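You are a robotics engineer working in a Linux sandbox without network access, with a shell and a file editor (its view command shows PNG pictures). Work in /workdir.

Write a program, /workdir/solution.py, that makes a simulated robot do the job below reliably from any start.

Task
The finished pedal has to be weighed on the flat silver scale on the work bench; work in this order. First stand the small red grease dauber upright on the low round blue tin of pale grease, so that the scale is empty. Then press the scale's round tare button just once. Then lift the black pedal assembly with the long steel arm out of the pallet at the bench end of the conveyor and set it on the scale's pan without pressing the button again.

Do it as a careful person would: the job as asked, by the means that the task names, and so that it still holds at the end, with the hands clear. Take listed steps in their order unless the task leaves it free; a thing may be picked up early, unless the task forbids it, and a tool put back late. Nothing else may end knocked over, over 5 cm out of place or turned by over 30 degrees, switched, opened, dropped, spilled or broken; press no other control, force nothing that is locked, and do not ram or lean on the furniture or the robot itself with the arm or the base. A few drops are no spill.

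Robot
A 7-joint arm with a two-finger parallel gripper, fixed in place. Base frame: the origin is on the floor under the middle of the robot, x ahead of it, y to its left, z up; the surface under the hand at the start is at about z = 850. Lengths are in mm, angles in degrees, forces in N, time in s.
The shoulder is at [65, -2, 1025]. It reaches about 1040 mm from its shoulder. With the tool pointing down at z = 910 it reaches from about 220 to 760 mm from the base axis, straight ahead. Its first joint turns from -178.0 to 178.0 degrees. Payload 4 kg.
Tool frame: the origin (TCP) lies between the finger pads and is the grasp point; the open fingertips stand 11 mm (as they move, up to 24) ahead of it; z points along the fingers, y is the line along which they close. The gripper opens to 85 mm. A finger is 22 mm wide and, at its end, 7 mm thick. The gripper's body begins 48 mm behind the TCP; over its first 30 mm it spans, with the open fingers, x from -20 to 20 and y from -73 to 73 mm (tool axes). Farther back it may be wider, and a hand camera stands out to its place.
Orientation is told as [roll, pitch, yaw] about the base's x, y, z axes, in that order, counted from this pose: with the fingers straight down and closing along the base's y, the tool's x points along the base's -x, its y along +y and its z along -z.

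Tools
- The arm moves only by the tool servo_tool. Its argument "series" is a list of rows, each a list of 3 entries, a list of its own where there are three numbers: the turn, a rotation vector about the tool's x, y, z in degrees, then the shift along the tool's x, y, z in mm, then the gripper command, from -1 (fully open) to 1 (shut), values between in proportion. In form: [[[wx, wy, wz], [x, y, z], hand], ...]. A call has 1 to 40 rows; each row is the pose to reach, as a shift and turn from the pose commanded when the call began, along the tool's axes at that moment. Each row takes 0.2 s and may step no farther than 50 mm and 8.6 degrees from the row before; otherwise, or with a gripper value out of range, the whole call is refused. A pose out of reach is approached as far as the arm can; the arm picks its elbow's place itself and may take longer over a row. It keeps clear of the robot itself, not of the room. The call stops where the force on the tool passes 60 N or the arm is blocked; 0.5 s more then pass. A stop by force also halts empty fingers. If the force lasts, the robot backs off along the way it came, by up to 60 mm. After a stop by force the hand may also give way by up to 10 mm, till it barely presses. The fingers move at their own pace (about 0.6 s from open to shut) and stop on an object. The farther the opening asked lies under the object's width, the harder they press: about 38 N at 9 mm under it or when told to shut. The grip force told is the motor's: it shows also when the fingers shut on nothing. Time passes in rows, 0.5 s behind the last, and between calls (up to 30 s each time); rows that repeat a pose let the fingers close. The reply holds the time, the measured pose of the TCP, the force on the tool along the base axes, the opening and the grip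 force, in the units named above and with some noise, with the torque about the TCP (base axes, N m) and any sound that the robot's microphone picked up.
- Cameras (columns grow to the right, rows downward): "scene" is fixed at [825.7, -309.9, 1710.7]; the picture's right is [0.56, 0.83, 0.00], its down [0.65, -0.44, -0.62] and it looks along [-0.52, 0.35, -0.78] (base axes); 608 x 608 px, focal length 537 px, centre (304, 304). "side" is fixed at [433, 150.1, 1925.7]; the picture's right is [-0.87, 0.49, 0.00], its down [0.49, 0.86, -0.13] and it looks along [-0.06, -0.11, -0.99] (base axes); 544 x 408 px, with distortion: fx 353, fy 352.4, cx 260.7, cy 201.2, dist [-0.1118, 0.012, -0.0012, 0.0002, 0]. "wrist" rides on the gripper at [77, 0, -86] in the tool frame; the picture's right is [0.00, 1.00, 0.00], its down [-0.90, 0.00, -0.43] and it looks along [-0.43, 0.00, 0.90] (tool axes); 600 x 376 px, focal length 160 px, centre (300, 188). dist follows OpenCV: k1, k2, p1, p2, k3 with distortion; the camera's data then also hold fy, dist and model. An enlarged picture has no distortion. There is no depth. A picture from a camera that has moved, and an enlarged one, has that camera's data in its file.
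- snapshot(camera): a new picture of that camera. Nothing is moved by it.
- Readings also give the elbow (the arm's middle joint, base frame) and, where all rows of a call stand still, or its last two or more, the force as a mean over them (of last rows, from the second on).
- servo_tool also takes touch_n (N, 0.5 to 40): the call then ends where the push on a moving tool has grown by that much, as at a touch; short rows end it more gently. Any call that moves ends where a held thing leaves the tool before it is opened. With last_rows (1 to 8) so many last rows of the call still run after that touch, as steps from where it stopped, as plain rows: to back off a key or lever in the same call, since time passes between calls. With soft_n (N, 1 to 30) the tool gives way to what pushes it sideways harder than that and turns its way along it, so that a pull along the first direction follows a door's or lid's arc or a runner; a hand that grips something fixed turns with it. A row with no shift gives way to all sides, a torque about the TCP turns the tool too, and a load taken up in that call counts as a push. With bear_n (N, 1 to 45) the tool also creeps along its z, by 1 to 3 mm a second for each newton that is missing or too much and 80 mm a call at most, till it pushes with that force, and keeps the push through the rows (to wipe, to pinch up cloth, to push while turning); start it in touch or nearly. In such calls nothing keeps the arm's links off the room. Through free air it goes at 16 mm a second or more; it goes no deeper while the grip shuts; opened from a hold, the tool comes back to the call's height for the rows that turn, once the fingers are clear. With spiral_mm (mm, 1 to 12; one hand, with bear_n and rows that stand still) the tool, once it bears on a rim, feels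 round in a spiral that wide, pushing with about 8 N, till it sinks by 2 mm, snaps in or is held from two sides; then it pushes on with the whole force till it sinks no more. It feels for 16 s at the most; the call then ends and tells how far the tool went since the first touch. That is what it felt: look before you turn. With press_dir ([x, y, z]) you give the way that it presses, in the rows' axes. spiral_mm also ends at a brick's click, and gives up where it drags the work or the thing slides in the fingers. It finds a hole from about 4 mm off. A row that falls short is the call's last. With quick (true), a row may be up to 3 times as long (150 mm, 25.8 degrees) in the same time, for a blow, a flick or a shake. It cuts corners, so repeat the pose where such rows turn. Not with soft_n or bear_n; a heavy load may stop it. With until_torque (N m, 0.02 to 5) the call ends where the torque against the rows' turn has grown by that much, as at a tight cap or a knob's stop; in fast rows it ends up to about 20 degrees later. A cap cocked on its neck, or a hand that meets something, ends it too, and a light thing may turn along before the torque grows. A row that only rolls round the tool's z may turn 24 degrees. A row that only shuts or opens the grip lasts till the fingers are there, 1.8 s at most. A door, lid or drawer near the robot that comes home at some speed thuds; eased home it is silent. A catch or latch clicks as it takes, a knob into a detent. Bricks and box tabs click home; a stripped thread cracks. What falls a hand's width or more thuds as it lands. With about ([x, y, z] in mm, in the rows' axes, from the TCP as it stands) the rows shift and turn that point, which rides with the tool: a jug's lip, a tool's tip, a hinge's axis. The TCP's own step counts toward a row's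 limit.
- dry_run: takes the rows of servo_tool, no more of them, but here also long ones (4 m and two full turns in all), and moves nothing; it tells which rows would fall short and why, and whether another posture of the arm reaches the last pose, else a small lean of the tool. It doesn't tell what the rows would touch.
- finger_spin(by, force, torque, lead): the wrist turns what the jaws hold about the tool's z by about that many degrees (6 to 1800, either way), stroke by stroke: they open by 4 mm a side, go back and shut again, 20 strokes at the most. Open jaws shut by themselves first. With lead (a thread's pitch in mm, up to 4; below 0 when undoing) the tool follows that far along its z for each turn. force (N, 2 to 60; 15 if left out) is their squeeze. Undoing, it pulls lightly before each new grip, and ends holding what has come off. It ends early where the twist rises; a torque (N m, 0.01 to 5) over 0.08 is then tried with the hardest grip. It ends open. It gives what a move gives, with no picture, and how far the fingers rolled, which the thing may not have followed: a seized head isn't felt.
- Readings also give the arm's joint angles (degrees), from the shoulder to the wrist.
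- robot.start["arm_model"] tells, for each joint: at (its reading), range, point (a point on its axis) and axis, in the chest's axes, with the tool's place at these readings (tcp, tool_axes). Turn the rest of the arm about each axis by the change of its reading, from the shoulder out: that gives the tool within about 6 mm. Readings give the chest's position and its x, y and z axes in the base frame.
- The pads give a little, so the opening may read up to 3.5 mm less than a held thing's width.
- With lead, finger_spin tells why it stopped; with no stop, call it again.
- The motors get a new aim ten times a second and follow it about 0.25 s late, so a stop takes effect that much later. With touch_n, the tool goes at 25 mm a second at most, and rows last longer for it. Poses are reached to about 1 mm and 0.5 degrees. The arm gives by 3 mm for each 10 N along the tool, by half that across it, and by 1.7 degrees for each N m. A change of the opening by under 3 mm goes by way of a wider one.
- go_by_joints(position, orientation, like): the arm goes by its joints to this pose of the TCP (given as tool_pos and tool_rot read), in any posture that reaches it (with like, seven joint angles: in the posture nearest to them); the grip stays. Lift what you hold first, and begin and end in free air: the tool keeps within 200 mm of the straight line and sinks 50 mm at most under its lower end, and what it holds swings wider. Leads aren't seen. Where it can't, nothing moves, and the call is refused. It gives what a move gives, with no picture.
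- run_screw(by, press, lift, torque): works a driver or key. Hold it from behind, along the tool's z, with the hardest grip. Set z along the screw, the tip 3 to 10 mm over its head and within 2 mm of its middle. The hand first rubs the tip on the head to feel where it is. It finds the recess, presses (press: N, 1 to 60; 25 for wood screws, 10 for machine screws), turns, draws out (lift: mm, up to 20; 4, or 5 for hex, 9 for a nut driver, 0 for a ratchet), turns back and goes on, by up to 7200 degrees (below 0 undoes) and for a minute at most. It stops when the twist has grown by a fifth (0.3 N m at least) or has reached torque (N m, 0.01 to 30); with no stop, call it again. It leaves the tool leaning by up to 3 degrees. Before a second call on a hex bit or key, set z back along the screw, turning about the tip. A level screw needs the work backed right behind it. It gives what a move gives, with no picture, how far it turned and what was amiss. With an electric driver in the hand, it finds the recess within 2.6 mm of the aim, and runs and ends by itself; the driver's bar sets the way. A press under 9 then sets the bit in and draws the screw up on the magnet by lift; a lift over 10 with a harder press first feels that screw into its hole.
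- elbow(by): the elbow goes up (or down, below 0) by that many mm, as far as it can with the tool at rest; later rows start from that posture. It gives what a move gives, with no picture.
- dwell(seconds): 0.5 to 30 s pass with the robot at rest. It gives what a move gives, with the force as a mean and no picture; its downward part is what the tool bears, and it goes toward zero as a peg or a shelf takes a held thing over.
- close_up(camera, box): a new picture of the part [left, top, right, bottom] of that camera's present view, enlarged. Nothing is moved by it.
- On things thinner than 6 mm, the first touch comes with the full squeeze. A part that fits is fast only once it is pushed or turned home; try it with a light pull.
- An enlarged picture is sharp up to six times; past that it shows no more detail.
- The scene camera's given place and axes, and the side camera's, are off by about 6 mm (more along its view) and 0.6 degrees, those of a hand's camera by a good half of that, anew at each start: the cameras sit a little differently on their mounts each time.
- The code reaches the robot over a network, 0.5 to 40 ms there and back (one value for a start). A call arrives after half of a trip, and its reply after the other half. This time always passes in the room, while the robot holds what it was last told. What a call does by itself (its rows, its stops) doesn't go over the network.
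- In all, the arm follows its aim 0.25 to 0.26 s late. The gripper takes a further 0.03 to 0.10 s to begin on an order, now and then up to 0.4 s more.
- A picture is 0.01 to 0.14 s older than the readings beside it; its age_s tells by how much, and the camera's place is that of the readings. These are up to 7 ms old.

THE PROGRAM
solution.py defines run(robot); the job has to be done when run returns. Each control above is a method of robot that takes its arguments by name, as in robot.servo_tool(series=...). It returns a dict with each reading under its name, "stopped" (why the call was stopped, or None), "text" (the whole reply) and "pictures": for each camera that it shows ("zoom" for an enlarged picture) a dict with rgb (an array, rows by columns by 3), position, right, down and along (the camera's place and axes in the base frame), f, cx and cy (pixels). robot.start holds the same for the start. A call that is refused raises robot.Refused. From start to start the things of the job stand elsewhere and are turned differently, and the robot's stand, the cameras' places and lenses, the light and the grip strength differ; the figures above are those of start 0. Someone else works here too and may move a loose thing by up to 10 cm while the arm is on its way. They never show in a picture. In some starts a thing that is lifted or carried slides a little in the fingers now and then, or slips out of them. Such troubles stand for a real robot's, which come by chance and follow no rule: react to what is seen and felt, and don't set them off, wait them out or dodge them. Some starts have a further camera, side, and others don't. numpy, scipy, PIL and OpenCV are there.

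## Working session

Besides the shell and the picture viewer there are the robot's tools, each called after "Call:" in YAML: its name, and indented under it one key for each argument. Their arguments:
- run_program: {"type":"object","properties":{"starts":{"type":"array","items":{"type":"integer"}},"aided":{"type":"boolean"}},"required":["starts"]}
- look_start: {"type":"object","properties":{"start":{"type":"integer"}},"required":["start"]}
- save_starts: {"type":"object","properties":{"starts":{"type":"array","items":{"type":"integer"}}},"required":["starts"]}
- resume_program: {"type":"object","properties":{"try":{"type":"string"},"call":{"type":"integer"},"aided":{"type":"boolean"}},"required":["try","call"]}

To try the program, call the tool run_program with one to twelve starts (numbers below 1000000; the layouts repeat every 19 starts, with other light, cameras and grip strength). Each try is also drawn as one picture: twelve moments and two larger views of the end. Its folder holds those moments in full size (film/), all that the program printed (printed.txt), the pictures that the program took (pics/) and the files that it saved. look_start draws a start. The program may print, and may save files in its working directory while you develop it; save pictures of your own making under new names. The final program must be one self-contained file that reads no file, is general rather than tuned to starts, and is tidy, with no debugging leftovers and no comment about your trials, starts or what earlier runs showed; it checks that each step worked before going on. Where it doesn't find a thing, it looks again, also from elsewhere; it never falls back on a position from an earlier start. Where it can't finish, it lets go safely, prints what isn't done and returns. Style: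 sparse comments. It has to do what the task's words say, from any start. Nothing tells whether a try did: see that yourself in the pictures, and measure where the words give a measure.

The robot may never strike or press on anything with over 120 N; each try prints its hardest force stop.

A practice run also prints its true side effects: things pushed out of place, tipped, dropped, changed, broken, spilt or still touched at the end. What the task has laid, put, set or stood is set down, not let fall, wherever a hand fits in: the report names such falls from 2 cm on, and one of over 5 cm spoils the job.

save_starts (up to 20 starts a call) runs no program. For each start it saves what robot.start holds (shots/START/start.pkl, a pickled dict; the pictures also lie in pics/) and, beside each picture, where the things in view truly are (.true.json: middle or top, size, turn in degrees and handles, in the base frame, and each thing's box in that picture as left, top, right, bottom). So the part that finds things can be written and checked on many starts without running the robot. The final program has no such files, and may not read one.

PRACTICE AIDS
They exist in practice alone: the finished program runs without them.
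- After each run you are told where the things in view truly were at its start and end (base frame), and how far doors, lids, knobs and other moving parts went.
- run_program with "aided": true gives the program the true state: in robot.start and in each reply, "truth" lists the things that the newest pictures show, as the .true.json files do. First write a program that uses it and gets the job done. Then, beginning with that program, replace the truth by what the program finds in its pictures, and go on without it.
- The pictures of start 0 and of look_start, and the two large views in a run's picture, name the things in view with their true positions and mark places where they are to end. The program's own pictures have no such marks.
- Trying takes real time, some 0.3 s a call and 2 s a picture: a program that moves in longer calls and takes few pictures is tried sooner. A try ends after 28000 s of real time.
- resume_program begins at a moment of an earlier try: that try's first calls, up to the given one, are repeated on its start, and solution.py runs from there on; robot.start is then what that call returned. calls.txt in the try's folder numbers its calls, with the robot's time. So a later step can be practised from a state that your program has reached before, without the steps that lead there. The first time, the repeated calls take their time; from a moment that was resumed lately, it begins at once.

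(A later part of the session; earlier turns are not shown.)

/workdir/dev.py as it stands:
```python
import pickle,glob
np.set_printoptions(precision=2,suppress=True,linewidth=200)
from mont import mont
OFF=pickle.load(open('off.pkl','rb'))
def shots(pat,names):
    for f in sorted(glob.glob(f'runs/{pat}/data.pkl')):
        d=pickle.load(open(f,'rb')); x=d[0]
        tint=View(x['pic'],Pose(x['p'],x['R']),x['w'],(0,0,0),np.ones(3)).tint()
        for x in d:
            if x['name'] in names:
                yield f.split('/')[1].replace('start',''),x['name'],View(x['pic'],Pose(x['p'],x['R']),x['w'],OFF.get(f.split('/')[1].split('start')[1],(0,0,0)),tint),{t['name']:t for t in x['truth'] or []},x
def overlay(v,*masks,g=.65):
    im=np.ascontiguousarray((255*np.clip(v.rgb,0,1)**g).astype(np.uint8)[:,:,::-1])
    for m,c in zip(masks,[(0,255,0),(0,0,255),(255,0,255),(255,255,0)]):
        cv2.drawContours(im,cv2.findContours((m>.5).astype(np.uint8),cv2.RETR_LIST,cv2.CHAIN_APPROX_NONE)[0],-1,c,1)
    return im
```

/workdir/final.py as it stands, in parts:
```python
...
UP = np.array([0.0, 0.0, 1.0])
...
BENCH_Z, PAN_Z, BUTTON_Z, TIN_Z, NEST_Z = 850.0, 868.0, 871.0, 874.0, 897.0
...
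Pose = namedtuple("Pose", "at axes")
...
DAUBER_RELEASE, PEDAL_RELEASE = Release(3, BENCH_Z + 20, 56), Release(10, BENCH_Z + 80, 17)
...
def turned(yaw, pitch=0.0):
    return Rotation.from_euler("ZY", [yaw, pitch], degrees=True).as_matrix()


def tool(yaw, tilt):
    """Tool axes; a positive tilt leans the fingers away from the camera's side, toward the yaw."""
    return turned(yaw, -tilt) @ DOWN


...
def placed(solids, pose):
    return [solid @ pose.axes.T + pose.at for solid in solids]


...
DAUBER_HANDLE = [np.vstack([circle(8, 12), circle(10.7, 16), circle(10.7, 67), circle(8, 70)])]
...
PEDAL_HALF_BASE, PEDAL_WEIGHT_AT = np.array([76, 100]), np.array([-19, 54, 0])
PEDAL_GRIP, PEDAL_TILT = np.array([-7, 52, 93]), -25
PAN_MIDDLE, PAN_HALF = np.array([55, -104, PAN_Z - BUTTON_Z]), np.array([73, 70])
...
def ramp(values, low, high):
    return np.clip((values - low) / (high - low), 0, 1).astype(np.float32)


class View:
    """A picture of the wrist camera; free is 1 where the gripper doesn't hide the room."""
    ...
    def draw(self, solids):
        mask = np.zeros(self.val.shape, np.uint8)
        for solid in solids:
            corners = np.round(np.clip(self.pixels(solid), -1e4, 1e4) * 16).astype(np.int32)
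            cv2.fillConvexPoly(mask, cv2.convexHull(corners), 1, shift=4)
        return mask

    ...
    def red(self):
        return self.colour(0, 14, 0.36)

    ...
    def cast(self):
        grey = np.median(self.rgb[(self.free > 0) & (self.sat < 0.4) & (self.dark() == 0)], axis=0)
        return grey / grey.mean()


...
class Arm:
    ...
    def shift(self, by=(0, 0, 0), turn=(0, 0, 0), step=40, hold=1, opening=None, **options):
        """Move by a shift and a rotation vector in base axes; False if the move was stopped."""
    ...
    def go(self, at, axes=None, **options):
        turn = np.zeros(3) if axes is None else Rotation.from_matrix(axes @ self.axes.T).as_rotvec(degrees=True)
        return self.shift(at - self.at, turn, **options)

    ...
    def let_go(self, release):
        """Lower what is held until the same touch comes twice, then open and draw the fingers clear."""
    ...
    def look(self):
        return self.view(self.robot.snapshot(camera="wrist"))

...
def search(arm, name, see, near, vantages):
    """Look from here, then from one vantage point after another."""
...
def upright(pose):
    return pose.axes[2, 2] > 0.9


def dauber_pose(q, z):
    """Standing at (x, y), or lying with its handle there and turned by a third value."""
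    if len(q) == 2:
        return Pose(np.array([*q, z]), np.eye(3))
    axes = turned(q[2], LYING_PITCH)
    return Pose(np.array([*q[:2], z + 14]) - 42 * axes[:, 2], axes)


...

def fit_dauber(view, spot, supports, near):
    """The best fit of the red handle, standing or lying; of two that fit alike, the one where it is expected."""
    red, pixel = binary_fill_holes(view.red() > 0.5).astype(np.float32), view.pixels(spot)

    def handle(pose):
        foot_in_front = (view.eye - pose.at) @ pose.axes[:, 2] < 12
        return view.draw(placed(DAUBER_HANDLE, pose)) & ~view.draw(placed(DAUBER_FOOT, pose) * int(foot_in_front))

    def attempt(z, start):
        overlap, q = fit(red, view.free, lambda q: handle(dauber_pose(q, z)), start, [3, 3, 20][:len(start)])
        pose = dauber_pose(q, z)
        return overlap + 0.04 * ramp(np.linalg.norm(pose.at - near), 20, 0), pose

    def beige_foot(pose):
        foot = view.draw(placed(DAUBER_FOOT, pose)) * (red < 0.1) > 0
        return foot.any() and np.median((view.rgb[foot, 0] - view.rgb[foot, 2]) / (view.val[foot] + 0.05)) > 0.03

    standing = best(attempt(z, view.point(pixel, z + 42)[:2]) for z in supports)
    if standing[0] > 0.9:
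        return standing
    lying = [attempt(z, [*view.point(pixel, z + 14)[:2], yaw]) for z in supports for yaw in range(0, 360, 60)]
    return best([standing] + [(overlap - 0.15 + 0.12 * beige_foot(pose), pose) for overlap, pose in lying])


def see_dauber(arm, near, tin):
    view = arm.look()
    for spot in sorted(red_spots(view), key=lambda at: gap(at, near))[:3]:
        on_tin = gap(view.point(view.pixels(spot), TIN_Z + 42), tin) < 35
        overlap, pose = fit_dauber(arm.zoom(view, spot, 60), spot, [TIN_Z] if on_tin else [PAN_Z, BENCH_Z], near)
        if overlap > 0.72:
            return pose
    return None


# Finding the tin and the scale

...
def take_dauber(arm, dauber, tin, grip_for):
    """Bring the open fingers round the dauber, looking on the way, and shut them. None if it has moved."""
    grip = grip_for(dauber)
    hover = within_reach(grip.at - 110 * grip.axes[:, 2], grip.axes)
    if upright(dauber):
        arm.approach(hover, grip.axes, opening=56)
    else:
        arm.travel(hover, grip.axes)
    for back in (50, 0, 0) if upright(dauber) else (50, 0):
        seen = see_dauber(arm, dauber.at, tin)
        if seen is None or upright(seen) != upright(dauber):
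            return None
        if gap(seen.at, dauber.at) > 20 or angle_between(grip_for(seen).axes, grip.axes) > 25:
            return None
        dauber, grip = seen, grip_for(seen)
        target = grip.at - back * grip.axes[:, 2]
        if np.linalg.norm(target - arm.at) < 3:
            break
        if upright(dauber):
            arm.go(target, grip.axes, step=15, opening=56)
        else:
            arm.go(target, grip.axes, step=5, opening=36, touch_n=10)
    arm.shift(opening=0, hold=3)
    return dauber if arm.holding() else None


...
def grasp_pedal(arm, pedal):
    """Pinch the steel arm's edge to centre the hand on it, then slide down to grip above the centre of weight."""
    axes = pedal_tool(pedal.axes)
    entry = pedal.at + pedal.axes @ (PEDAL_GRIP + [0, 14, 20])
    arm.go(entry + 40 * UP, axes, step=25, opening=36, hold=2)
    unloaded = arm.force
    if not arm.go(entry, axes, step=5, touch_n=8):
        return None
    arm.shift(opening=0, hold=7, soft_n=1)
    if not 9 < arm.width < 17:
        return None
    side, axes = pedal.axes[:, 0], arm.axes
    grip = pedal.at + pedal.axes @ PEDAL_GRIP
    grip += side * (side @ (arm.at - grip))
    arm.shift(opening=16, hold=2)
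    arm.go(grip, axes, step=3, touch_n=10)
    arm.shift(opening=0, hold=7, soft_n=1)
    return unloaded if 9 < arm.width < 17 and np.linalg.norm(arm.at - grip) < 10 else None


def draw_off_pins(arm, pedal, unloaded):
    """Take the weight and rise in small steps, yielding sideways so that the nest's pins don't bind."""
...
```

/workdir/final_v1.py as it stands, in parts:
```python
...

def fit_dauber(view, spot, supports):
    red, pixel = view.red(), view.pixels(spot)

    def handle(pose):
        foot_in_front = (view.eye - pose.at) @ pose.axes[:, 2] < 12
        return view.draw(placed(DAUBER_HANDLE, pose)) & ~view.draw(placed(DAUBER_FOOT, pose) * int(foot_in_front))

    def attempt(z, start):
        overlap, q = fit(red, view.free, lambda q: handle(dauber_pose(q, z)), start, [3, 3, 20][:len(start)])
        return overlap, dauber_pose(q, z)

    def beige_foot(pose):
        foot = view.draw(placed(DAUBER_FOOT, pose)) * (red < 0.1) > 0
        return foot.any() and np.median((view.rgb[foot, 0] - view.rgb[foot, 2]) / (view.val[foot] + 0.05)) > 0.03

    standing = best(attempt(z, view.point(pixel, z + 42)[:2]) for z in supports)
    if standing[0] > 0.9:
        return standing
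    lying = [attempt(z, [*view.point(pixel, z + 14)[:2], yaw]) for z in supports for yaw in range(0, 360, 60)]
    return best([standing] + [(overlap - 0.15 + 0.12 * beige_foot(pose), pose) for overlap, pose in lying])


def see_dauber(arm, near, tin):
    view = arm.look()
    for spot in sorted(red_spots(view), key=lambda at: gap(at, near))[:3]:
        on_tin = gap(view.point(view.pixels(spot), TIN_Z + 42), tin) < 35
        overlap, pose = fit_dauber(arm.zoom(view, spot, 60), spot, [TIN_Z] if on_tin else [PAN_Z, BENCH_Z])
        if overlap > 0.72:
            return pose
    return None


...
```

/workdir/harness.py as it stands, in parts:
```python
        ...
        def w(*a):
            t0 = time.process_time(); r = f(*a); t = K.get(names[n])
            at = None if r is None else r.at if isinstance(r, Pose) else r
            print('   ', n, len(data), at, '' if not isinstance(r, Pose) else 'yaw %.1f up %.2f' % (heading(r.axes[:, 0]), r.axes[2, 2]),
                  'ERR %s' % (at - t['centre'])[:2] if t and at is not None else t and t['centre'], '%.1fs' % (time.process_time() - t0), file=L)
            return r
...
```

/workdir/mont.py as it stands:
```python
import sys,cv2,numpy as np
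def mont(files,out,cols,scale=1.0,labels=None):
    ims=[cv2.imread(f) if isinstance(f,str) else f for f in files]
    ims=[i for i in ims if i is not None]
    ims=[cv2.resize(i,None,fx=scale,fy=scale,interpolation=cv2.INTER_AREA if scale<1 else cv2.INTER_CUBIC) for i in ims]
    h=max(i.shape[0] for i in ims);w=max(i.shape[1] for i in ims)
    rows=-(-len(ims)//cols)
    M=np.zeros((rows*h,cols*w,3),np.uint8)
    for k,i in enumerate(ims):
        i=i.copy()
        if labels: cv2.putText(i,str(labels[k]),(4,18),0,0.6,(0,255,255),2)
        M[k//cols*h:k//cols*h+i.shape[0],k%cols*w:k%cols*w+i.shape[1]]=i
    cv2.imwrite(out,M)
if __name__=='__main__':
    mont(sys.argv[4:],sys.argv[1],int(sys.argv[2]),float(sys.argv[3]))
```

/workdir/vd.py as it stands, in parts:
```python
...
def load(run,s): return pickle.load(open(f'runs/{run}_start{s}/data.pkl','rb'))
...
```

```bash
cd /workdir && grep -E "^(grasp|draw|carry_to_pan|let_go<weigh)" runs/025_start13/log.txt | cut -c1-170 | sed 's/<weigh_pedal//' ; grep -E "^(grasp|draw|carry_to_pan|let_go<weigh)" runs/025_start5/log.txt | cut -c1-170 | sed 's/<weigh_pedal//' | head -16; cat > t.py <<'E'
exec(open('final.py').read()); exec(open('dev.py').read())
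ims=[]
for f,I in (('025_start10',None),('025_start18',None)):
    d=pickle.load(open(f'runs/{f}/data.pkl','rb')); x=d[0]; off=x.get('offset',np.zeros(3))
    tint=View(x['pic'],Pose(x['p'],x['R']),x['w'],off,np.ones(3)).cast()
    for i in ((9,10,11) if f=='025_start10' else (6,7,8)):
        x=d[i]; v=View(x['pic'],Pose(x['p'],x['R']),x['w'],off,tint); ims.append(overlay(v,v.red(),v.free))
mont(ims,'v/a.png',3,1.0)
E
python3 t.py
```

```text
grasp_pedal 82.9 [ 569.6  -81.4 1052.9] [ 0.3  0.  -0.5] [0.0, -0.01, 0.03] 35.5  
grasp_pedal 85.4 [ 569.9  -79.6 1008.7] [ 0.5 -0.9 -0.2] [0.02, -0.01, 0.01] 35.5  
grasp_pedal 87.9 [ 568.   -79.5 1009. ] [-0.8  0.1 -0.1] [0.01, 0.07, -0.03] 12.1   REL [  7.  -68.5 -54. ] 0
grasp_pedal 89.2 [ 568.   -79.5 1009. ] [-0.  -0.   0.2] [0.01, 0.01, -0.01] 15.7   REL [  7.  -68.5 -54. ] 0
grasp_pedal 91.8 [567.8 -96.2 990.1] [ 0.1  0.2 -0.6] [0.02, 0.01, -0.01] 15.7   REL [  7.2 -51.8 -35.1] 0
grasp_pedal 94.1 [567.9 -96.1 990.3] [0.4 0.1 0.4] [0.06, 0.1, 0.02] 11.8   REL [  7.1 -51.9 -35.3] 0
draw_off_pins 96.0 [568.4 -95.9 992.2] [  1.   -0.9 -14.8] [-0.16, -0.26, 0.03] 11.8   REL [  6.6 -52.1 -35.2] 0
draw_off_pins 97.3 [569.1 -96.1 996.6] [  0.2  -2.2 -15. ] [-0.2, -0.15, 0.06] 11.8   REL [  5.9 -51.9 -35.6] 1
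draw_off_pins 98.7 [569.1 -96.5 999.5] [  0.2  -2.  -15.1] [-0.19, -0.19, 0.04] 11.8   REL [  5.9 -52.5 -36.5] 1
draw_off_pins 100.0 [ 569.5  -97.3 1004.2] [  0.6  -2.4 -15.1] [-0.17, -0.22, -0.03] 11.8   REL [  6.5 -51.7 -38.2] 1
draw_off_pins 101.3 [ 569.6  -98.4 1007.1] [  1.   -2.8 -15.9] [-0.12, -0.18, -0.06] 11.8   REL [  6.4 -51.6 -39.1] 2
draw_off_pins 102.6 [ 570.2  -99.1 1011.1] [  0.1  -2.7 -15.8] [-0.13, -0.12, -0.17] 11.8   REL [  5.8 -51.9 -41.1] 3
carry_to_pan 104.0 [ 566.5  -96.5 1065.1] [ -0.3  -0.8 -15.2] [-0.05, -0.18, 0.01] 11.8   REL [  7.5 -51.5 -44.1] 3
carry_to_pan 106.0 [ 567.8  -97.3 1141.4] [  0.4  -0.1 -14.3] [0.01, -0.17, 0.01] 11.8   REL [  7.2 -50.7 -47.4] 5
carry_to_pan 110.5 [ 452.7  298.9 1137.6] [ -0.1   0.5 -13.5] [-0.06, -0.17, 0.0] 11.8   REL [  8.3 -48.9 -51.6] 8
carry_to_pan 113.2 [ 411.4  442.7 1067.3] [  0.3   0.9 -14.6] [-0.05, -0.18, -0.05] 11.8   REL [  7.6 -48.7 -53.3] 9
carry_to_pan 115.0 [410.4 443.9 997.4] [  0.   -0.4 -13.7] [-0.13, -0.11, 0.02] 11.8   REL [  7.6 -49.9 -59.4] 8
let_go 117.8 [410.4 442.3 978.3] [  0.6  -1.1 -10.3] [0.01, -0.1, 0.02] 11.8 ['stopped in row 12: the force on the tool changed'] J[32, 28, -15, 89, -16, 48, 
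let_go 119.1 [409.9 441.9 978.4] [  0.1   0.7 -10. ] [0.0, -0.06, -0.02] 11.8 ['stopped in row 4: the force on the tool changed '] J[31, 28, -15, 89, -16, 48,
let_go 121.7 [409.9 442.  977.2] [-0.1  0.1 -1.1] [0.0, 0.02, 0.0] 16.7   REL [  8.1 -55.  -51.2] 0
let_go 123.4 [ 410.4  443.6 1042.3] [-0.5 -0.2  0.4] [-0.02, 0.03, 0.02] 16.7  
grasp_pedal 105.7 [ 617.9 -132.  1047.5] [ 0.6 -0.2 -0.3] [0.03, -0.03, 0.02] 35.7  
grasp_pedal 108.0 [ 620.3 -133.  1012.2] [0.  0.1 0.2] [0.01, 0.0, 0.02] 35.7  
grasp_pedal 110.5 [ 617.9 -133.3 1012.4] [-0.4 -1.2 -0. ] [0.02, 0.12, -0.05] 11.8   REL [  7.1 -64.7 -57.4] 0
grasp_pedal 111.9 [ 617.9 -133.3 1012.4] [0.2 0.2 0. ] [0.0, -0.01, -0.01] 15.5   REL [  7.1 -64.7 -57.4] 0
grasp_pedal 114.4 [ 618.3 -145.6  989.6] [-0.1 -0.1  1.2] [-0.03, -0.02, 0.02] 15.5   REL [  6.7 -52.4 -34.6] 0
grasp_pedal 116.7 [ 618.1 -145.7  989.6] [-0.8  0.2  0.2] [-0.03, 0.11, 0.01] 11.7   REL [  6.9 -52.3 -34.6] 0
draw_off_pins 118.7 [ 618.8 -146.1  991.9] [  0.4  -0.2 -14.3] [-0.02, -0.24, 0.01] 11.7   REL [  6.2 -51.9 -34.9] 0
draw_off_pins 120.1 [ 618.5 -147.6 1005.4] [ 0.3  0.2 -6.3] [-0.02, -0.12, 0.06] 11.7   REL [  6.5 -50.4 -50.4] 0
draw_off_pins 121.4 [ 618.4 -147.6 1005.4] [ 1.2 -1.8 -0.1] [-0.04, -0.26, 0.06] 11.7   REL [  6.6 -50.4 -50.4] 0
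draw_off_pins 122.8 [ 618.4 -147.5 1005.4] [ 1.9 -1.8 -6.1] [-0.01, -0.32, 0.04] 11.7   REL [  6.6 -50.5 -50.4] 0
draw_off_pins 124.1 [ 618.6 -147.5 1007.3] [  0.3  -1.  -14.6] [-0.03, -0.16, -0.02] 11.7   REL [  6.4 -50.5 -50.3] 0
carry_to_pan 125.4 [ 620.1 -145.  1065.9] [ 0.6 -0.2 -2.6] [0.07, 0.04, 0.02] 2.4  
let_go 126.7 [ 620.1 -145.  1066.1] [-0.  -0.1  0.3] [0.02, 0.0, 0.0] 17.1   REL [   8.9  -50.  -102.1] 5
let_go 128.6 [ 617.9 -144.8 1116.9] [-0.6  0.4 -0.6] [-0.01, -0.03, 0.03] 17.1 ['out of reach, approached as far as the arm can: '] J[-31, 53, -33, 18, 2, 118
grasp_pedal 134.5 [ 618.6 -133.4 1050.8] [ 0.5  0.  -0.3] [-0.02, 0.04, 0.03] 35.9  
grasp_pedal 137.1 [ 619.9 -133.3 1007.9] [0.8 0.5 0.7] [-0.01, 0.01, 0.0] 35.9  
```

View /workdir/v/a.png

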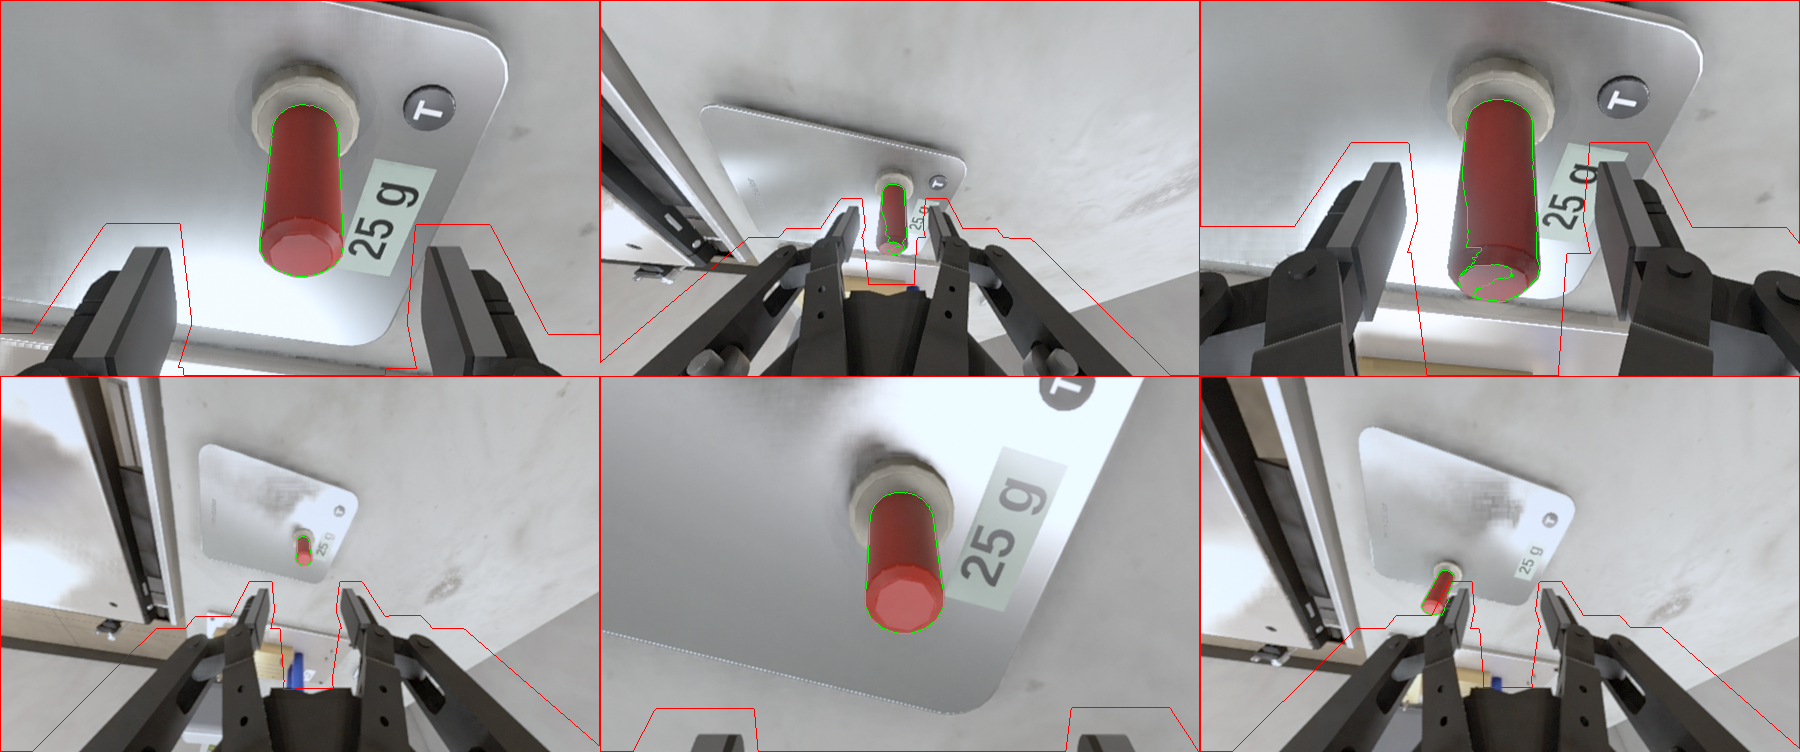

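```bash
cd /workdir && cat > sl.py <<'E'
import sys,glob,re
for f in sorted(glob.glob(f'runs/{sys.argv[1]}/log.txt')):
    o=[];t0=None
    for l in open(f):
        m=re.search(r'REL \[(.*?)\] (\S+)',l); w=l.split()
        if m and w[0].startswith(('draw','carry_to_pan','let_go<weigh')) :
            r=[float(x) for x in m[1].split()]
            if t0 is None: t0=float(w[1]); z0=r[2]
            o.append(f"{w[0][0]}{float(w[1])-t0:.0f}:{z0-r[2]:.0f}"+(f"/{m[2]}" if m[2] not in '01' else ''))
    print(f[5:16],' '.join(o))
E
python3 sl.py '02*'; grep -n "finger_force" -r runs/025_start13/*.txt | head -2; cat > t.py <<'E'
exec(open('final.py').read()); exec(open('dev.py').read())
import json
ims=[]
for n in (17,1,12):
    im=cv2.imread(glob.glob(f'shots/{n}/pics/*scene.png')[0])
    y,x={17:(270,50),1:(250,45),12:(240,45)}[n]
    ims.append(cv2.resize((255*(im[y:y+180,x:x+270]/255)**.6).astype(np.uint8),None,fx=3.3,fy=3.3,interpolation=cv2.INTER_CUBIC))
d=pickle.load(open('runs/025_start13/data.pkl','rb'))
x=[x for x in d if x['name'].startswith('follow')][0]
ims.append(cv2.resize((255*(x['pic']['rgb'][76:376,75:525,::-1]/255)**.6).astype(np.uint8),None,fx=1.98,fy=1.98))
mont(ims,'v/a.png',2)
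E
python3 t.py
```

```text
020_start19 
020_start31 
021_start19 d0:0 d1:0 d3:0 d4:0 d6:0 c7:-0 c9:-0 c13:-0 c15:0 c16:-0 l24:0 l26:56
022_start14 d0:0 d1:0 d3:0 d4:1 c5:0 c7:-0 c12:1 c14:0 c16:0 l20:0 l22:0 l25:-1 l26:62
022_start21 d0:0 d1:1 d3:1 d4:0 d6:1 c7:0 c8:6 c13:6 c16:6 c17:6 l21:6 l23:6 l26:3 l28:66
022_start25 d0:0 d1:0 d3:0 d4:0 d6:1 c7:1 c9:1 c13:2 c16:1 c18:1 l22:0 l24:0 l26:-2 l28:63
022_start31 d0:0 d1:0 d3:1 d4:0 d5:0 c7:1 c8:1 c12:1 c15:-0 c17:-0 l21:0 l23:0 l26:-2 l28:62
022_start33 d0:0 d1:0 d3:1 d4:1 d5:1 c7:1 c8:3 c14:3 c17:4 c19:3 l23:3 l24:3 l26:4 l29:64
022_start34 d0:0 d1:-1 d3:0 d4:0 d6:1 c7:-0 c10:-0 c15:6 c18:13 c19:12 l22:12 l24:12 l26:8
022_start35 d0:0 d1:-1 d3:-0 d4:-0 c5:-0 c7:0 c13:-0 c15:-1 c18:0 l22:-0 l23:-0 l26:-2 l28:60
022_start36 
023_start0/ 
023_start1/ d0:0 d1:-0 d3:-0 d4:0 d5:1 c6:0 c8:1 c12:1 c15:1 c16:1 l20:0 l22:0 l25:-1 l27:64
023_start12 
023_start15 
023_start6/ d0:0 d1:-1 d3:0 d5:-0 c6:-1 c7:0 c11:-1 c14:0 c15:-0 l20:-0 l21:-0 l23:-2 l25:61
024_start0/ d0:0 d1:0 d3:-0 d4:-0 d6:0 c7:-0 c9:0 c13:-1 c15:0 c17:-0 l21:0 l22:0 l24:0 l25:66
024_start1/ d0:0 d1:0 d3:1 d4:1 d6:-0 l10:72 d30:0 d31:0 d32:0 d34:-0 d36:-0 c37:0 c38:-1 c43:0 c45:1 c47:1 l51:5 l52:5 l54:4 l56:68
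024_start12 d0:0 d1:-0 d3:-0 d4:-0 d5:-1 c7:-0 c9:-0 c12:-1 c15:-0 c18:-1 l22:5 l24:5 l26:6 l28:67
024_start15 d0:0 d1:0 d3:0 d4:1 d6:1 c7:0 c9:1 c14:2/2 c17:2 c19:3/2 l24:1 l25:1 l27:-2 l29:63
024_start36 d0:0 d1:-0 d3:0 d4:1 d6:0 c7:0 c10:-0 c14:0 c17:0 c19:-0 l24:0 l25:0 l28:-2 l30:64
025_start10 d0:0 d1:0 d3:0 d4:1 d5:1 c7:0 c9:0 c12:6 c15:5 c18:5 l22:5 l24:5 l26:2 l28:67
025_start13 d0:0 d1:0 d3:1 d4:3 d5:4/2 d7:6/3 c8:9/3 c10:12/5 c14:16/8 c17:18/9 c19:24/8 l22:17 l23:17 l26:16
025_start18 d0:0 d1:0 d3:1 d4:0 d6:1 c8:0 c9:0 c13:0 c16:0 c18:0 l22:0 l24:0 l25:1 l28:63
025_start3/ d0:0 d1:0 d3:1 d4:0 d5:0 c7:0 c9:0 c12:1 c15:1 c16:1 l21:0 l22:0 l25:-1 l27:65
025_start5/ d0:0 d1:16 d3:16 d4:16 d5:15 l8:67/5 d29:-1 d30:-2 d32:-1 d33:-2 d35:-1 c36:-1 c39:-2 c43:-1 c46:7 c48:8 l52:6 l53:6 l56:4 l58:68
025_start9/ d0:0 d1:-0 d3:0 d4:1 d5:1 c7:1 c9:1 c13:2/2 c16:2/2 c17:4/3 l21:1 l23:1 l26:-0 l27:63
```

View /workdir/v/a.png

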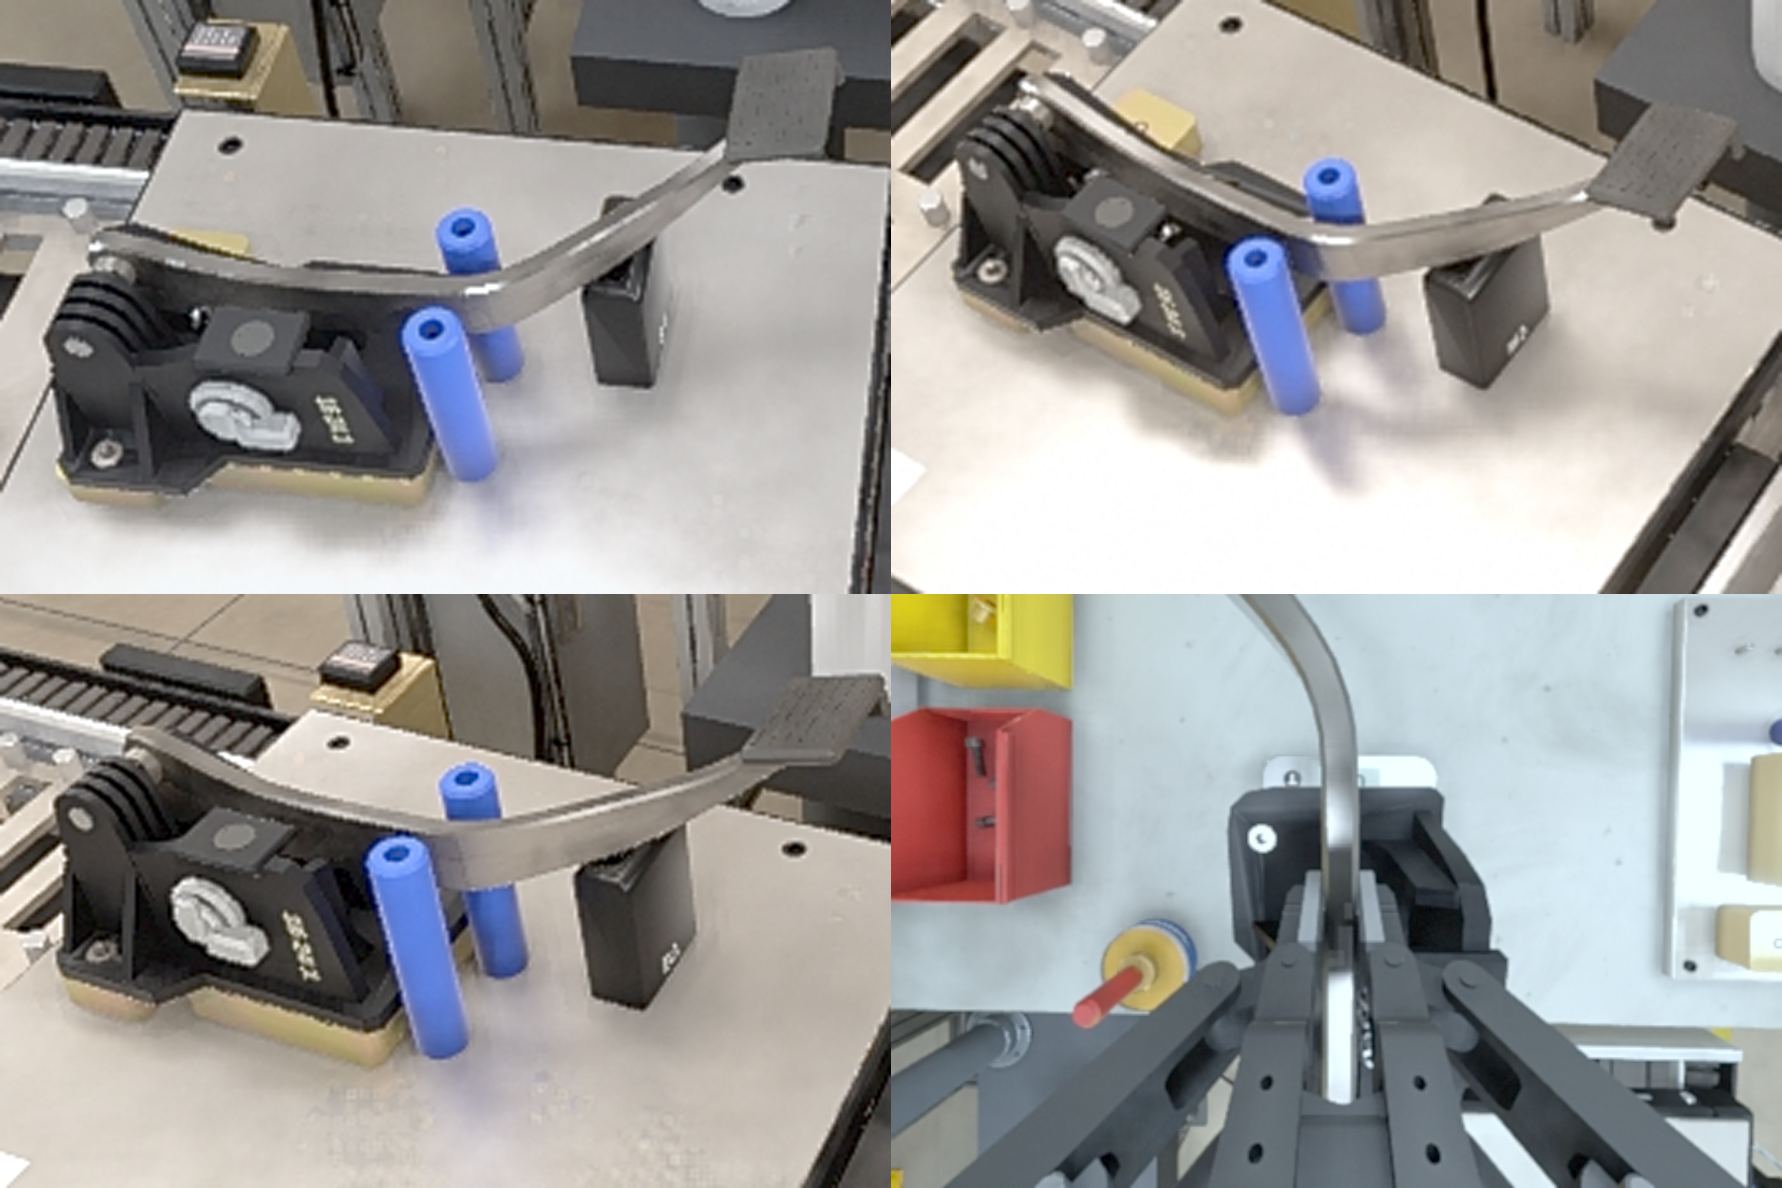

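```bash
cd /workdir && grep -n -E " (8[0-9]|9[0-9])\.[0-9] s" runs/025_start13/calls.txt | head -20; cat > exp2.py <<'E'

np.set_printoptions(precision=1, suppress=True, linewidth=220)
def run(robot):
    arm = Arm(robot); arm.opening = 16
    P = np.array([575., -148, 897]); x = arm.at[0]
    for tilt, y in ((-25, 46), (-25, 49), (-25, 52), (-25, 56), (-15, 52), (-15, 56), (-15, 60), (-35, 46), (-35, 50)):
        A = tool(-90, tilt); g = np.array([x, P[1] + y, P[2] + 93])
        arm.shift(-16 * arm.axes[:, 2], step=8)
        arm.go(g - 16 * A[:, 2], A, step=8, hold=2)
        ok = arm.go(g + 25 * A[:, 2], A, step=1.5, touch_n=4)
        print(tilt, y, ok, arm.at - P, arm.force, arm.torque)
    r = robot.servo_tool(series=[[[0, 0, 0], [0, 0, -3], 1]] * 6); print(r['finger_force'], r['grip_width'])
E
cat final.py exp2.py > solution.py
```

```text
85:85 80.6 s servo_tool
86:86 80.6 s snapshot
87:87 82.9 s servo_tool
88:88 85.4 s servo_tool
89:89 87.9 s servo_tool
90:90 89.2 s servo_tool
91:91 91.8 s servo_tool
92:92 94.1 s servo_tool
93:93 96.0 s servo_tool
94:94 97.3 s servo_tool
95:95 98.7 s servo_tool
```

Call:
resume_program:
  try: "025_start13"
  call: 91
  aided: true

```text
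start 13: the program ran to its end; ended at 147 s after 28 calls; force stops 0; side effects: pedal arm is still touched; picture: runs/026_start13/film.png
truly, at the start (base frame, mm): grease dauber middle [398.0, 438.0, 903.0], turned -35.0 degrees; grease tin middle [225.0, 331.0, 862.0], turned -172.0 degrees; parts scale tare button middle [364.0, 516.0, 869.0], slid to -0.0 (shut 0.0, open 2.0); pedal assembly middle [575.0, -148.0, 955.0], turned 180.0 degrees; parts scale pan top [419.0, 412.0, 868.0], turned 180.0 degrees; parts bin middle [80.0, 490.0, 885.0], turned 180.0 degrees; cap screw middle [115.0, 491.0, 859.0], turned -12.0 degrees; cap screw middle [69.0, 471.0, 859.0], turned 98.0 degrees; cap screw middle [82.0, 514.0, 859.0], turned 112.0 degrees; line direction switch middle [-75.0, 500.0, 947.0], turned to -40.0 degrees (shut -40.0, open 40.0); cap screw middle [93.0, 529.0, 859.0], turned -70.0 degrees; cap screw middle [98.0, 553.0, 859.0], turned -82.0 degrees; cap screw middle [46.0, 533.0, 859.0], turned 4.0 degrees; parts scale middle [419.0, 430.0, 859.0], turned 180.0 degrees
truly, at the end (base frame, mm): grease dauber middle [278.0, 430.0, 885.0], turned -43.0 degrees; grease tin middle [230.0, 324.0, 862.0], turned -173.0 degrees; parts scale tare button middle [364.0, 516.0, 869.0], slid to -0.0 (shut 0.0, open 2.0); pedal assembly middle [575.0, -148.0, 955.0], turned 180.0 degrees; parts scale pan top [419.0, 412.0, 868.0], turned 180.0 degrees; pedal arm middle [522.0, -16.0, 992.0], turned to -0.0 degrees (shut 0.0, open 13.0); fixture pallet middle [585.0, -50.0, 921.0], turned 180.0 degrees; black block middle [507.0, 47.0, 918.0], turned 180.0 degrees
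truly, parts that move: parts scale tare button slides from 0 (shut) to 2 (open) mm: -0 at the start, -0 to 2 on the way, -0 at the end; line direction switch turns from -40 (shut) to 40 (open) degrees: -40 at the start, -40 to -40 on the way, -40 at the end; pedal arm turns from 0 (shut) to 13 (open) degrees: -0 at the start, -0 to -0 on the way, -0 at the end
-25 46 False [-6.8 47.3 92.2] [0.4 0.1 0.2] [0. 0. 0.]
-25 49 False [-7.9 49.5 91.5] [ 0.  -0.3  0.1] [ 0. -0.  0.]
-25 52 False [-6.4 53.5 92.1] [-0.9 -0.2  1.5] [-0. -0. -0.]
-25 56 False [-6.5 57.3 92.2] [-0.6  0.8  0.9] [-0.  0. -0.]
-15 52 False [-6.8 53.6 90.1] [-0.1 -0.1  1.1] [-0. -0.  0.]
-15 56 False [-7.4 57.  89.7] [-0.6 -0.1 -0.2] [-0.  -0.1  0. ]
-15 60 False [-6.5 61.5 85.2] [-1.1  0.5  0.3] [-0.  0. -0.]
-35 46 False [-6.7 46.3 94.4] [ 0.2 -0.7  0. ] [ 0.  0. -0.]
-35 50 False [-6.5 48.6 94.6] [0.3 0.3 0. ] [ 0.  0. -0.]
21.7 12.1
```

```bash
cd /workdir && cat > exp2.py <<'E'

np.set_printoptions(precision=1, suppress=True, linewidth=220)
def run(robot):
    global PEDAL_GRIP, PEDAL_TILT
    arm = Arm(robot); arm.opening = 16
    def T():
        r = robot.servo_tool(series=[[[0, 0, 0], [0, 0, 0], 1 - 2 * arm.opening / 85]] * 2)
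        t = [t for t in r['truth'] if t['name'] == 'pedal assembly'][0]
        return np.array(t['centre']), t['tilt'], t['yaw'], r['finger_force'], r['wrist_torque']
    for tilt, y, z in ((-25, 47, 93), (-25, 43, 93), (-15, 51, 91), (-25, 52, 93)):
        arm.shift(45 * UP, step=15)
        c, _, yaw, *_ = T(); P = Pose(c - [0, 0, 58], turned(yaw - 180))
        PEDAL_GRIP, PEDAL_TILT = np.array([-7, y, z]), tilt
        un = grasp_pedal(arm, P); print(tilt, y, P.at, arm.at - P.at, un is not None)
        draw_off_pins(arm, P, un)
        for k in range(4):
            c, tl, yw, ff, tq = T(); print('   ', c - arm.at, tl, ff, tq)
            if k < 3: arm.shift(20 * UP, step=4); arm.shift(-20 * UP, step=4); arm.shift(hold=8)
        arm.let_go(PEDAL_RELEASE)
E
cat final.py exp2.py > solution.py
```

```text
(no output)
```

Call:
resume_program:
  try: "025_start13"
  call: 91
  aided: true

```text
start 13: the program ran to its end; ended at 296 s after 118 calls; force stops 0; side effects: none; picture: runs/027_start13/film.png
truly, at the start (base frame, mm): grease dauber middle [398.0, 438.0, 903.0], turned -35.0 degrees; grease tin middle [225.0, 331.0, 862.0], turned -172.0 degrees; parts scale tare button middle [364.0, 516.0, 869.0], slid to -0.0 (shut 0.0, open 2.0); pedal assembly middle [575.0, -148.0, 955.0], turned 180.0 degrees; parts scale pan top [419.0, 412.0, 868.0], turned 180.0 degrees; parts bin middle [80.0, 490.0, 885.0], turned 180.0 degrees; cap screw middle [115.0, 491.0, 859.0], turned -12.0 degrees; cap screw middle [69.0, 471.0, 859.0], turned 98.0 degrees; cap screw middle [82.0, 514.0, 859.0], turned 112.0 degrees; line direction switch middle [-75.0, 500.0, 947.0], turned to -40.0 degrees (shut -40.0, open 40.0); cap screw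 middle [93.0, 529.0, 859.0], turned -70.0 degrees; cap screw middle [98.0, 553.0, 859.0], turned -82.0 degrees; cap screw middle [46.0, 533.0, 859.0], turned 4.0 degrees; parts scale middle [419.0, 430.0, 859.0], turned 180.0 degrees
truly, at the end (base frame, mm): grease dauber middle [278.0, 430.0, 885.0], turned -43.0 degrees; grease tin middle [230.0, 324.0, 862.0], turned -173.0 degrees; parts scale tare button middle [364.0, 516.0, 869.0], slid to -0.0 (shut 0.0, open 2.0); pedal assembly middle [575.0, -148.0, 955.0], turned 180.0 degrees; parts scale pan top [419.0, 412.0, 868.0], turned 180.0 degrees; pedal arm middle [522.0, -16.0, 992.0], turned to -0.0 degrees (shut 0.0, open 13.0); fixture pallet middle [585.0, -50.0, 921.0], turned 180.0 degrees; black block middle [507.0, 47.0, 918.0], turned 180.0 degrees
truly, parts that move: parts scale tare button slides from 0 (shut) to 2 (open) mm: -0 at the start, -0 to -0 on the way, -0 at the end; line direction switch turns from -40 (shut) to 40 (open) degrees: -40 at the start, -40 to -40 on the way, -40 at the end; pedal arm turns from 0 (shut) to 13 (open) degrees: -0 at the start, -0 to -0 on the way, -0 at the end
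-25 47 [ 575. -148.  897.] [-7.  46.2 92.9] True
    [  6.1 -47.1 -35. ] 1 21.4 [-0.1, -0.19, 0.03]
    [  5.7 -46.6 -36. ] 1 21.8 [-0.11, -0.19, 0.02]
    [  5.8 -46.6 -36.1] 1 21.8 [-0.09, -0.22, 0.01]
    [  6.4 -46.9 -35.6] 1 21.8 [-0.09, -0.21, -0.01]
-25 43 [ 575. -148.  897.] [-7.  43.1 93.2] True
    [  6.5 -42.5 -35.4] 0 21.5 [-0.13, -0.18, -0.01]
    [  7.  -42.6 -35.1] 0 22.0 [-0.17, -0.19, 0.01]
    [  6.6 -42.9 -35.2] 0 22.1 [-0.13, -0.22, -0.01]
    [  7.  -43.4 -35.2] 0 21.9 [-0.16, -0.14, 0.01]
-15 51 [ 575. -148.  897.] [-7.  50.7 90.3] True
    [  7.  -51.  -32.6] 0 22.1 [-0.02, -0.2, 0.03]
    [  6.3 -51.4 -32.8] 0 21.9 [-0.04, -0.17, 0.02]
    [  7.1 -51.  -32.5] 0 22.5 [-0.05, -0.17, 0.02]
    [  6.3 -51.1 -32.3] 0 22.0 [-0.05, -0.19, 0.0]
-25 52 [ 575. -148.  897.] [-7.1 51.5 94. ] True
    [  6.8 -50.7 -52.5] 0 21.5 [-0.16, -0.1, 0.07]
    [  7.5 -50.9 -54.2] 0 21.5 [-0.09, -0.26, 0.12]
    [  6.4 -50.6 -54. ] 0 21.5 [-0.21, -0.16, 0.16]
    [  6.5 -50.1 -54. ] 1 22.0 [-0.03, -0.27, 0.16]
```

```bash
cd /workdir && sed -i 's/((-25, 47, 93), (-25, 43, 93), (-15, 51, 91), (-25, 52, 93))/((-25, 50, 93), (-25, 40, 93), (-25, 37, 93), (-25, 46, 93), (-25, 52, 93))/' exp2.py && sed -i 's/for k in range(4):/for k in range(3):/; s/if k < 3:/if k < 2:/' exp2.py && cat final.py exp2.py > solution.py
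```

```text
(no output)
```

Call:
resume_program:
  try: "025_start13"
  call: 91
  aided: true

```text
start 13: the program ran to its end; ended at 301 s after 120 calls; force stops 0; side effects: none; picture: runs/028_start13/film.png
truly, at the start (base frame, mm): grease dauber middle [398.0, 438.0, 903.0], turned -35.0 degrees; grease tin middle [225.0, 331.0, 862.0], turned -172.0 degrees; parts scale tare button middle [364.0, 516.0, 869.0], slid to -0.0 (shut 0.0, open 2.0); pedal assembly middle [575.0, -148.0, 955.0], turned 180.0 degrees; parts scale pan top [419.0, 412.0, 868.0], turned 180.0 degrees; parts bin middle [80.0, 490.0, 885.0], turned 180.0 degrees; cap screw middle [115.0, 491.0, 859.0], turned -12.0 degrees; cap screw middle [69.0, 471.0, 859.0], turned 98.0 degrees; cap screw middle [82.0, 514.0, 859.0], turned 112.0 degrees; line direction switch middle [-75.0, 500.0, 947.0], turned to -40.0 degrees (shut -40.0, open 40.0); cap screw middle [93.0, 529.0, 859.0], turned -70.0 degrees; cap screw middle [98.0, 553.0, 859.0], turned -82.0 degrees; cap screw middle [46.0, 533.0, 859.0], turned 4.0 degrees; parts scale middle [419.0, 430.0, 859.0], turned 180.0 degrees
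truly, at the end (base frame, mm): grease dauber middle [278.0, 430.0, 885.0], turned -43.0 degrees; grease tin middle [230.0, 324.0, 862.0], turned -173.0 degrees; parts scale tare button middle [364.0, 516.0, 869.0], slid to -0.0 (shut 0.0, open 2.0); pedal assembly middle [575.0, -148.0, 955.0], turned 180.0 degrees; parts scale pan top [419.0, 412.0, 868.0], turned 180.0 degrees; pedal arm middle [522.0, -16.0, 992.0], turned to -0.0 degrees (shut 0.0, open 13.0); fixture pallet middle [585.0, -50.0, 921.0], turned 180.0 degrees; black block middle [507.0, 47.0, 918.0], turned 180.0 degrees
truly, parts that move: parts scale tare button slides from 0 (shut) to 2 (open) mm: -0 at the start, -0 to -0 on the way, -0 at the end; line direction switch turns from -40 (shut) to 40 (open) degrees: -40 at the start, -40 to -40 on the way, -40 at the end; pedal arm turns from 0 (shut) to 13 (open) degrees: -0 at the start, -0 to -0 on the way, -0 at the end
-25 50 [ 575. -148.  897.] [-7.2 50.1 93. ] True
    [  6.2 -49.9 -38.1] 2 21.7 [-0.14, -0.26, 0.07]
    [  6.7 -50.3 -41.4] 2 22.2 [-0.25, -0.4, 0.11]
    [  6.  -51.  -41.3] 2 22.0 [-0.26, -0.3, 0.02]
-25 40 [ 575. -148.  897.] [-7.1 40.2 92.8] True
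    [  5.8 -40.8 -33.1] 1 21.6 [-0.17, -0.2, 0.01]
    [  6.7 -41.1 -40.6] 1 22.0 [-0.16, -0.15, 0.01]
    [  6.6 -41.4 -40.3] 1 21.4 [-0.18, -0.2, 0.02]
-25 37 [ 575. -148.  897.] [ -6.5  52.8 116.8] False
    [  5.7 -52.3 -65.3] 0 0.0 [-0.01, 0.0, 0.0]
    [  6.1 -52.8 -65.8] 0 0.0 [-0.02, -0.01, 0.01]
    [  6.  -52.8 -65.3] 0 0.0 [0.04, 0.03, 0.04]
-25 46 [ 575. -148.  897.] [-7.  46.1 93. ] True
    [  6.8 -46.  -34.9] 1 21.6 [-0.1, -0.17, 0.01]
    [  6.1 -45.9 -35.2] 1 21.6 [-0.09, -0.23, -0.03]
    [  6.7 -46.2 -35.5] 1 22.0 [-0.1, -0.17, 0.01]
-25 52 [ 575. -148.  897.] [-6.9 51.4 92.8] True
    [  6.1 -50.5 -36.8] 2 21.3 [-0.03, -0.14, -0.01]
    [  6.7 -51.2 -37.9] 2 21.8 [-0.05, -0.22, 0.02]
    [  6.8 -50.7 -38.2] 2 22.0 [-0.07, -0.22, 0.03]
```

```bash
cd /workdir && python3 - <<'E'
s=open('final.py').read()
def rep(a,b):
    global s
    assert s.count(a)==1,(s.count(a),a)
    s=s.replace(a,b)
rep("np.array([-7, 52, 93]), -25","np.array([-7, 46, 93]), -25")
rep("(PEDAL_GRIP + [0, 14, 20])","(PEDAL_GRIP + [0, 20, 20])")
rep('''def fit_dauber(view, spot, supports, near):
    """The best fit of the red handle, standing or lying; of two that fit alike, the one where it is expected."""
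''','''def fit_dauber(view, spot, supports):
    """The best fit of the red handle, standing or lying on one of these heights."""
''')
rep('''        pose = dauber_pose(q, z)
        return overlap + 0.04 * ramp(np.linalg.norm(pose.at - near), 20, 0), pose
''','''        return overlap, dauber_pose(q, z)
''')
rep("[PAN_Z, BENCH_Z], near)","[PAN_Z, BENCH_Z])")
rep('''# Finding the tin and''','''def still_there(arm, dauber):
    view = arm.look()
    return cv2.mean(view.red(), view.draw(placed(DAUBER_HANDLE, dauber)))[0] > 0.45


# Finding the tin and''')
rep("    for back in (50, 0, 0) if upright(dauber) else (50, 0):","    for back in (50, 0):")
rep('''        if np.linalg.norm(target - arm.at) < 3:
            break
''','')
rep('''    arm.shift(opening=0, hold=3)
    return dauber if''','''    if upright(dauber) and not still_there(arm, dauber):
        return None
    arm.shift(opening=0, hold=3)
    return dauber if''')
open('final.py','w').write(s)
E
cat > t.py <<'E'
exec(open('final.py').read()); exec(open('dev.py').read())
ims=[];lab=[]
for f in sorted(glob.glob('runs/0[012]*/data.pkl')):
    d=pickle.load(open(f,'rb'))
    if not d or 'truth' not in d[0]: continue
    P={}
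    for x in d:
        for t in x['truth'] or []:
            if t['name'] in ('parts scale tare button','grease tin'): P.setdefault(t['name'],[]).append(t['centre'][:2])
    for k,v in P.items():
        if np.linalg.norm(np.array(v[0])-v[-1])>12: print(f,k,v[0],v[-1])
    if f<'runs/022': continue
    X=[x for x in d if x['name'].startswith('follow_scale<carry')]
    if X:
        ims.append(np.ascontiguousarray(X[0]['pic']['rgb'][60:260,200:400,::-1])); lab.append(f[5:16].replace('start',''))
mont(ims,'v/a.png',7,1.25,lab)
E
python3 t.py
```

```text
runs/025_start3/data.pkl grease tin [291.0, 532.0] [241.0, 553.0]
```

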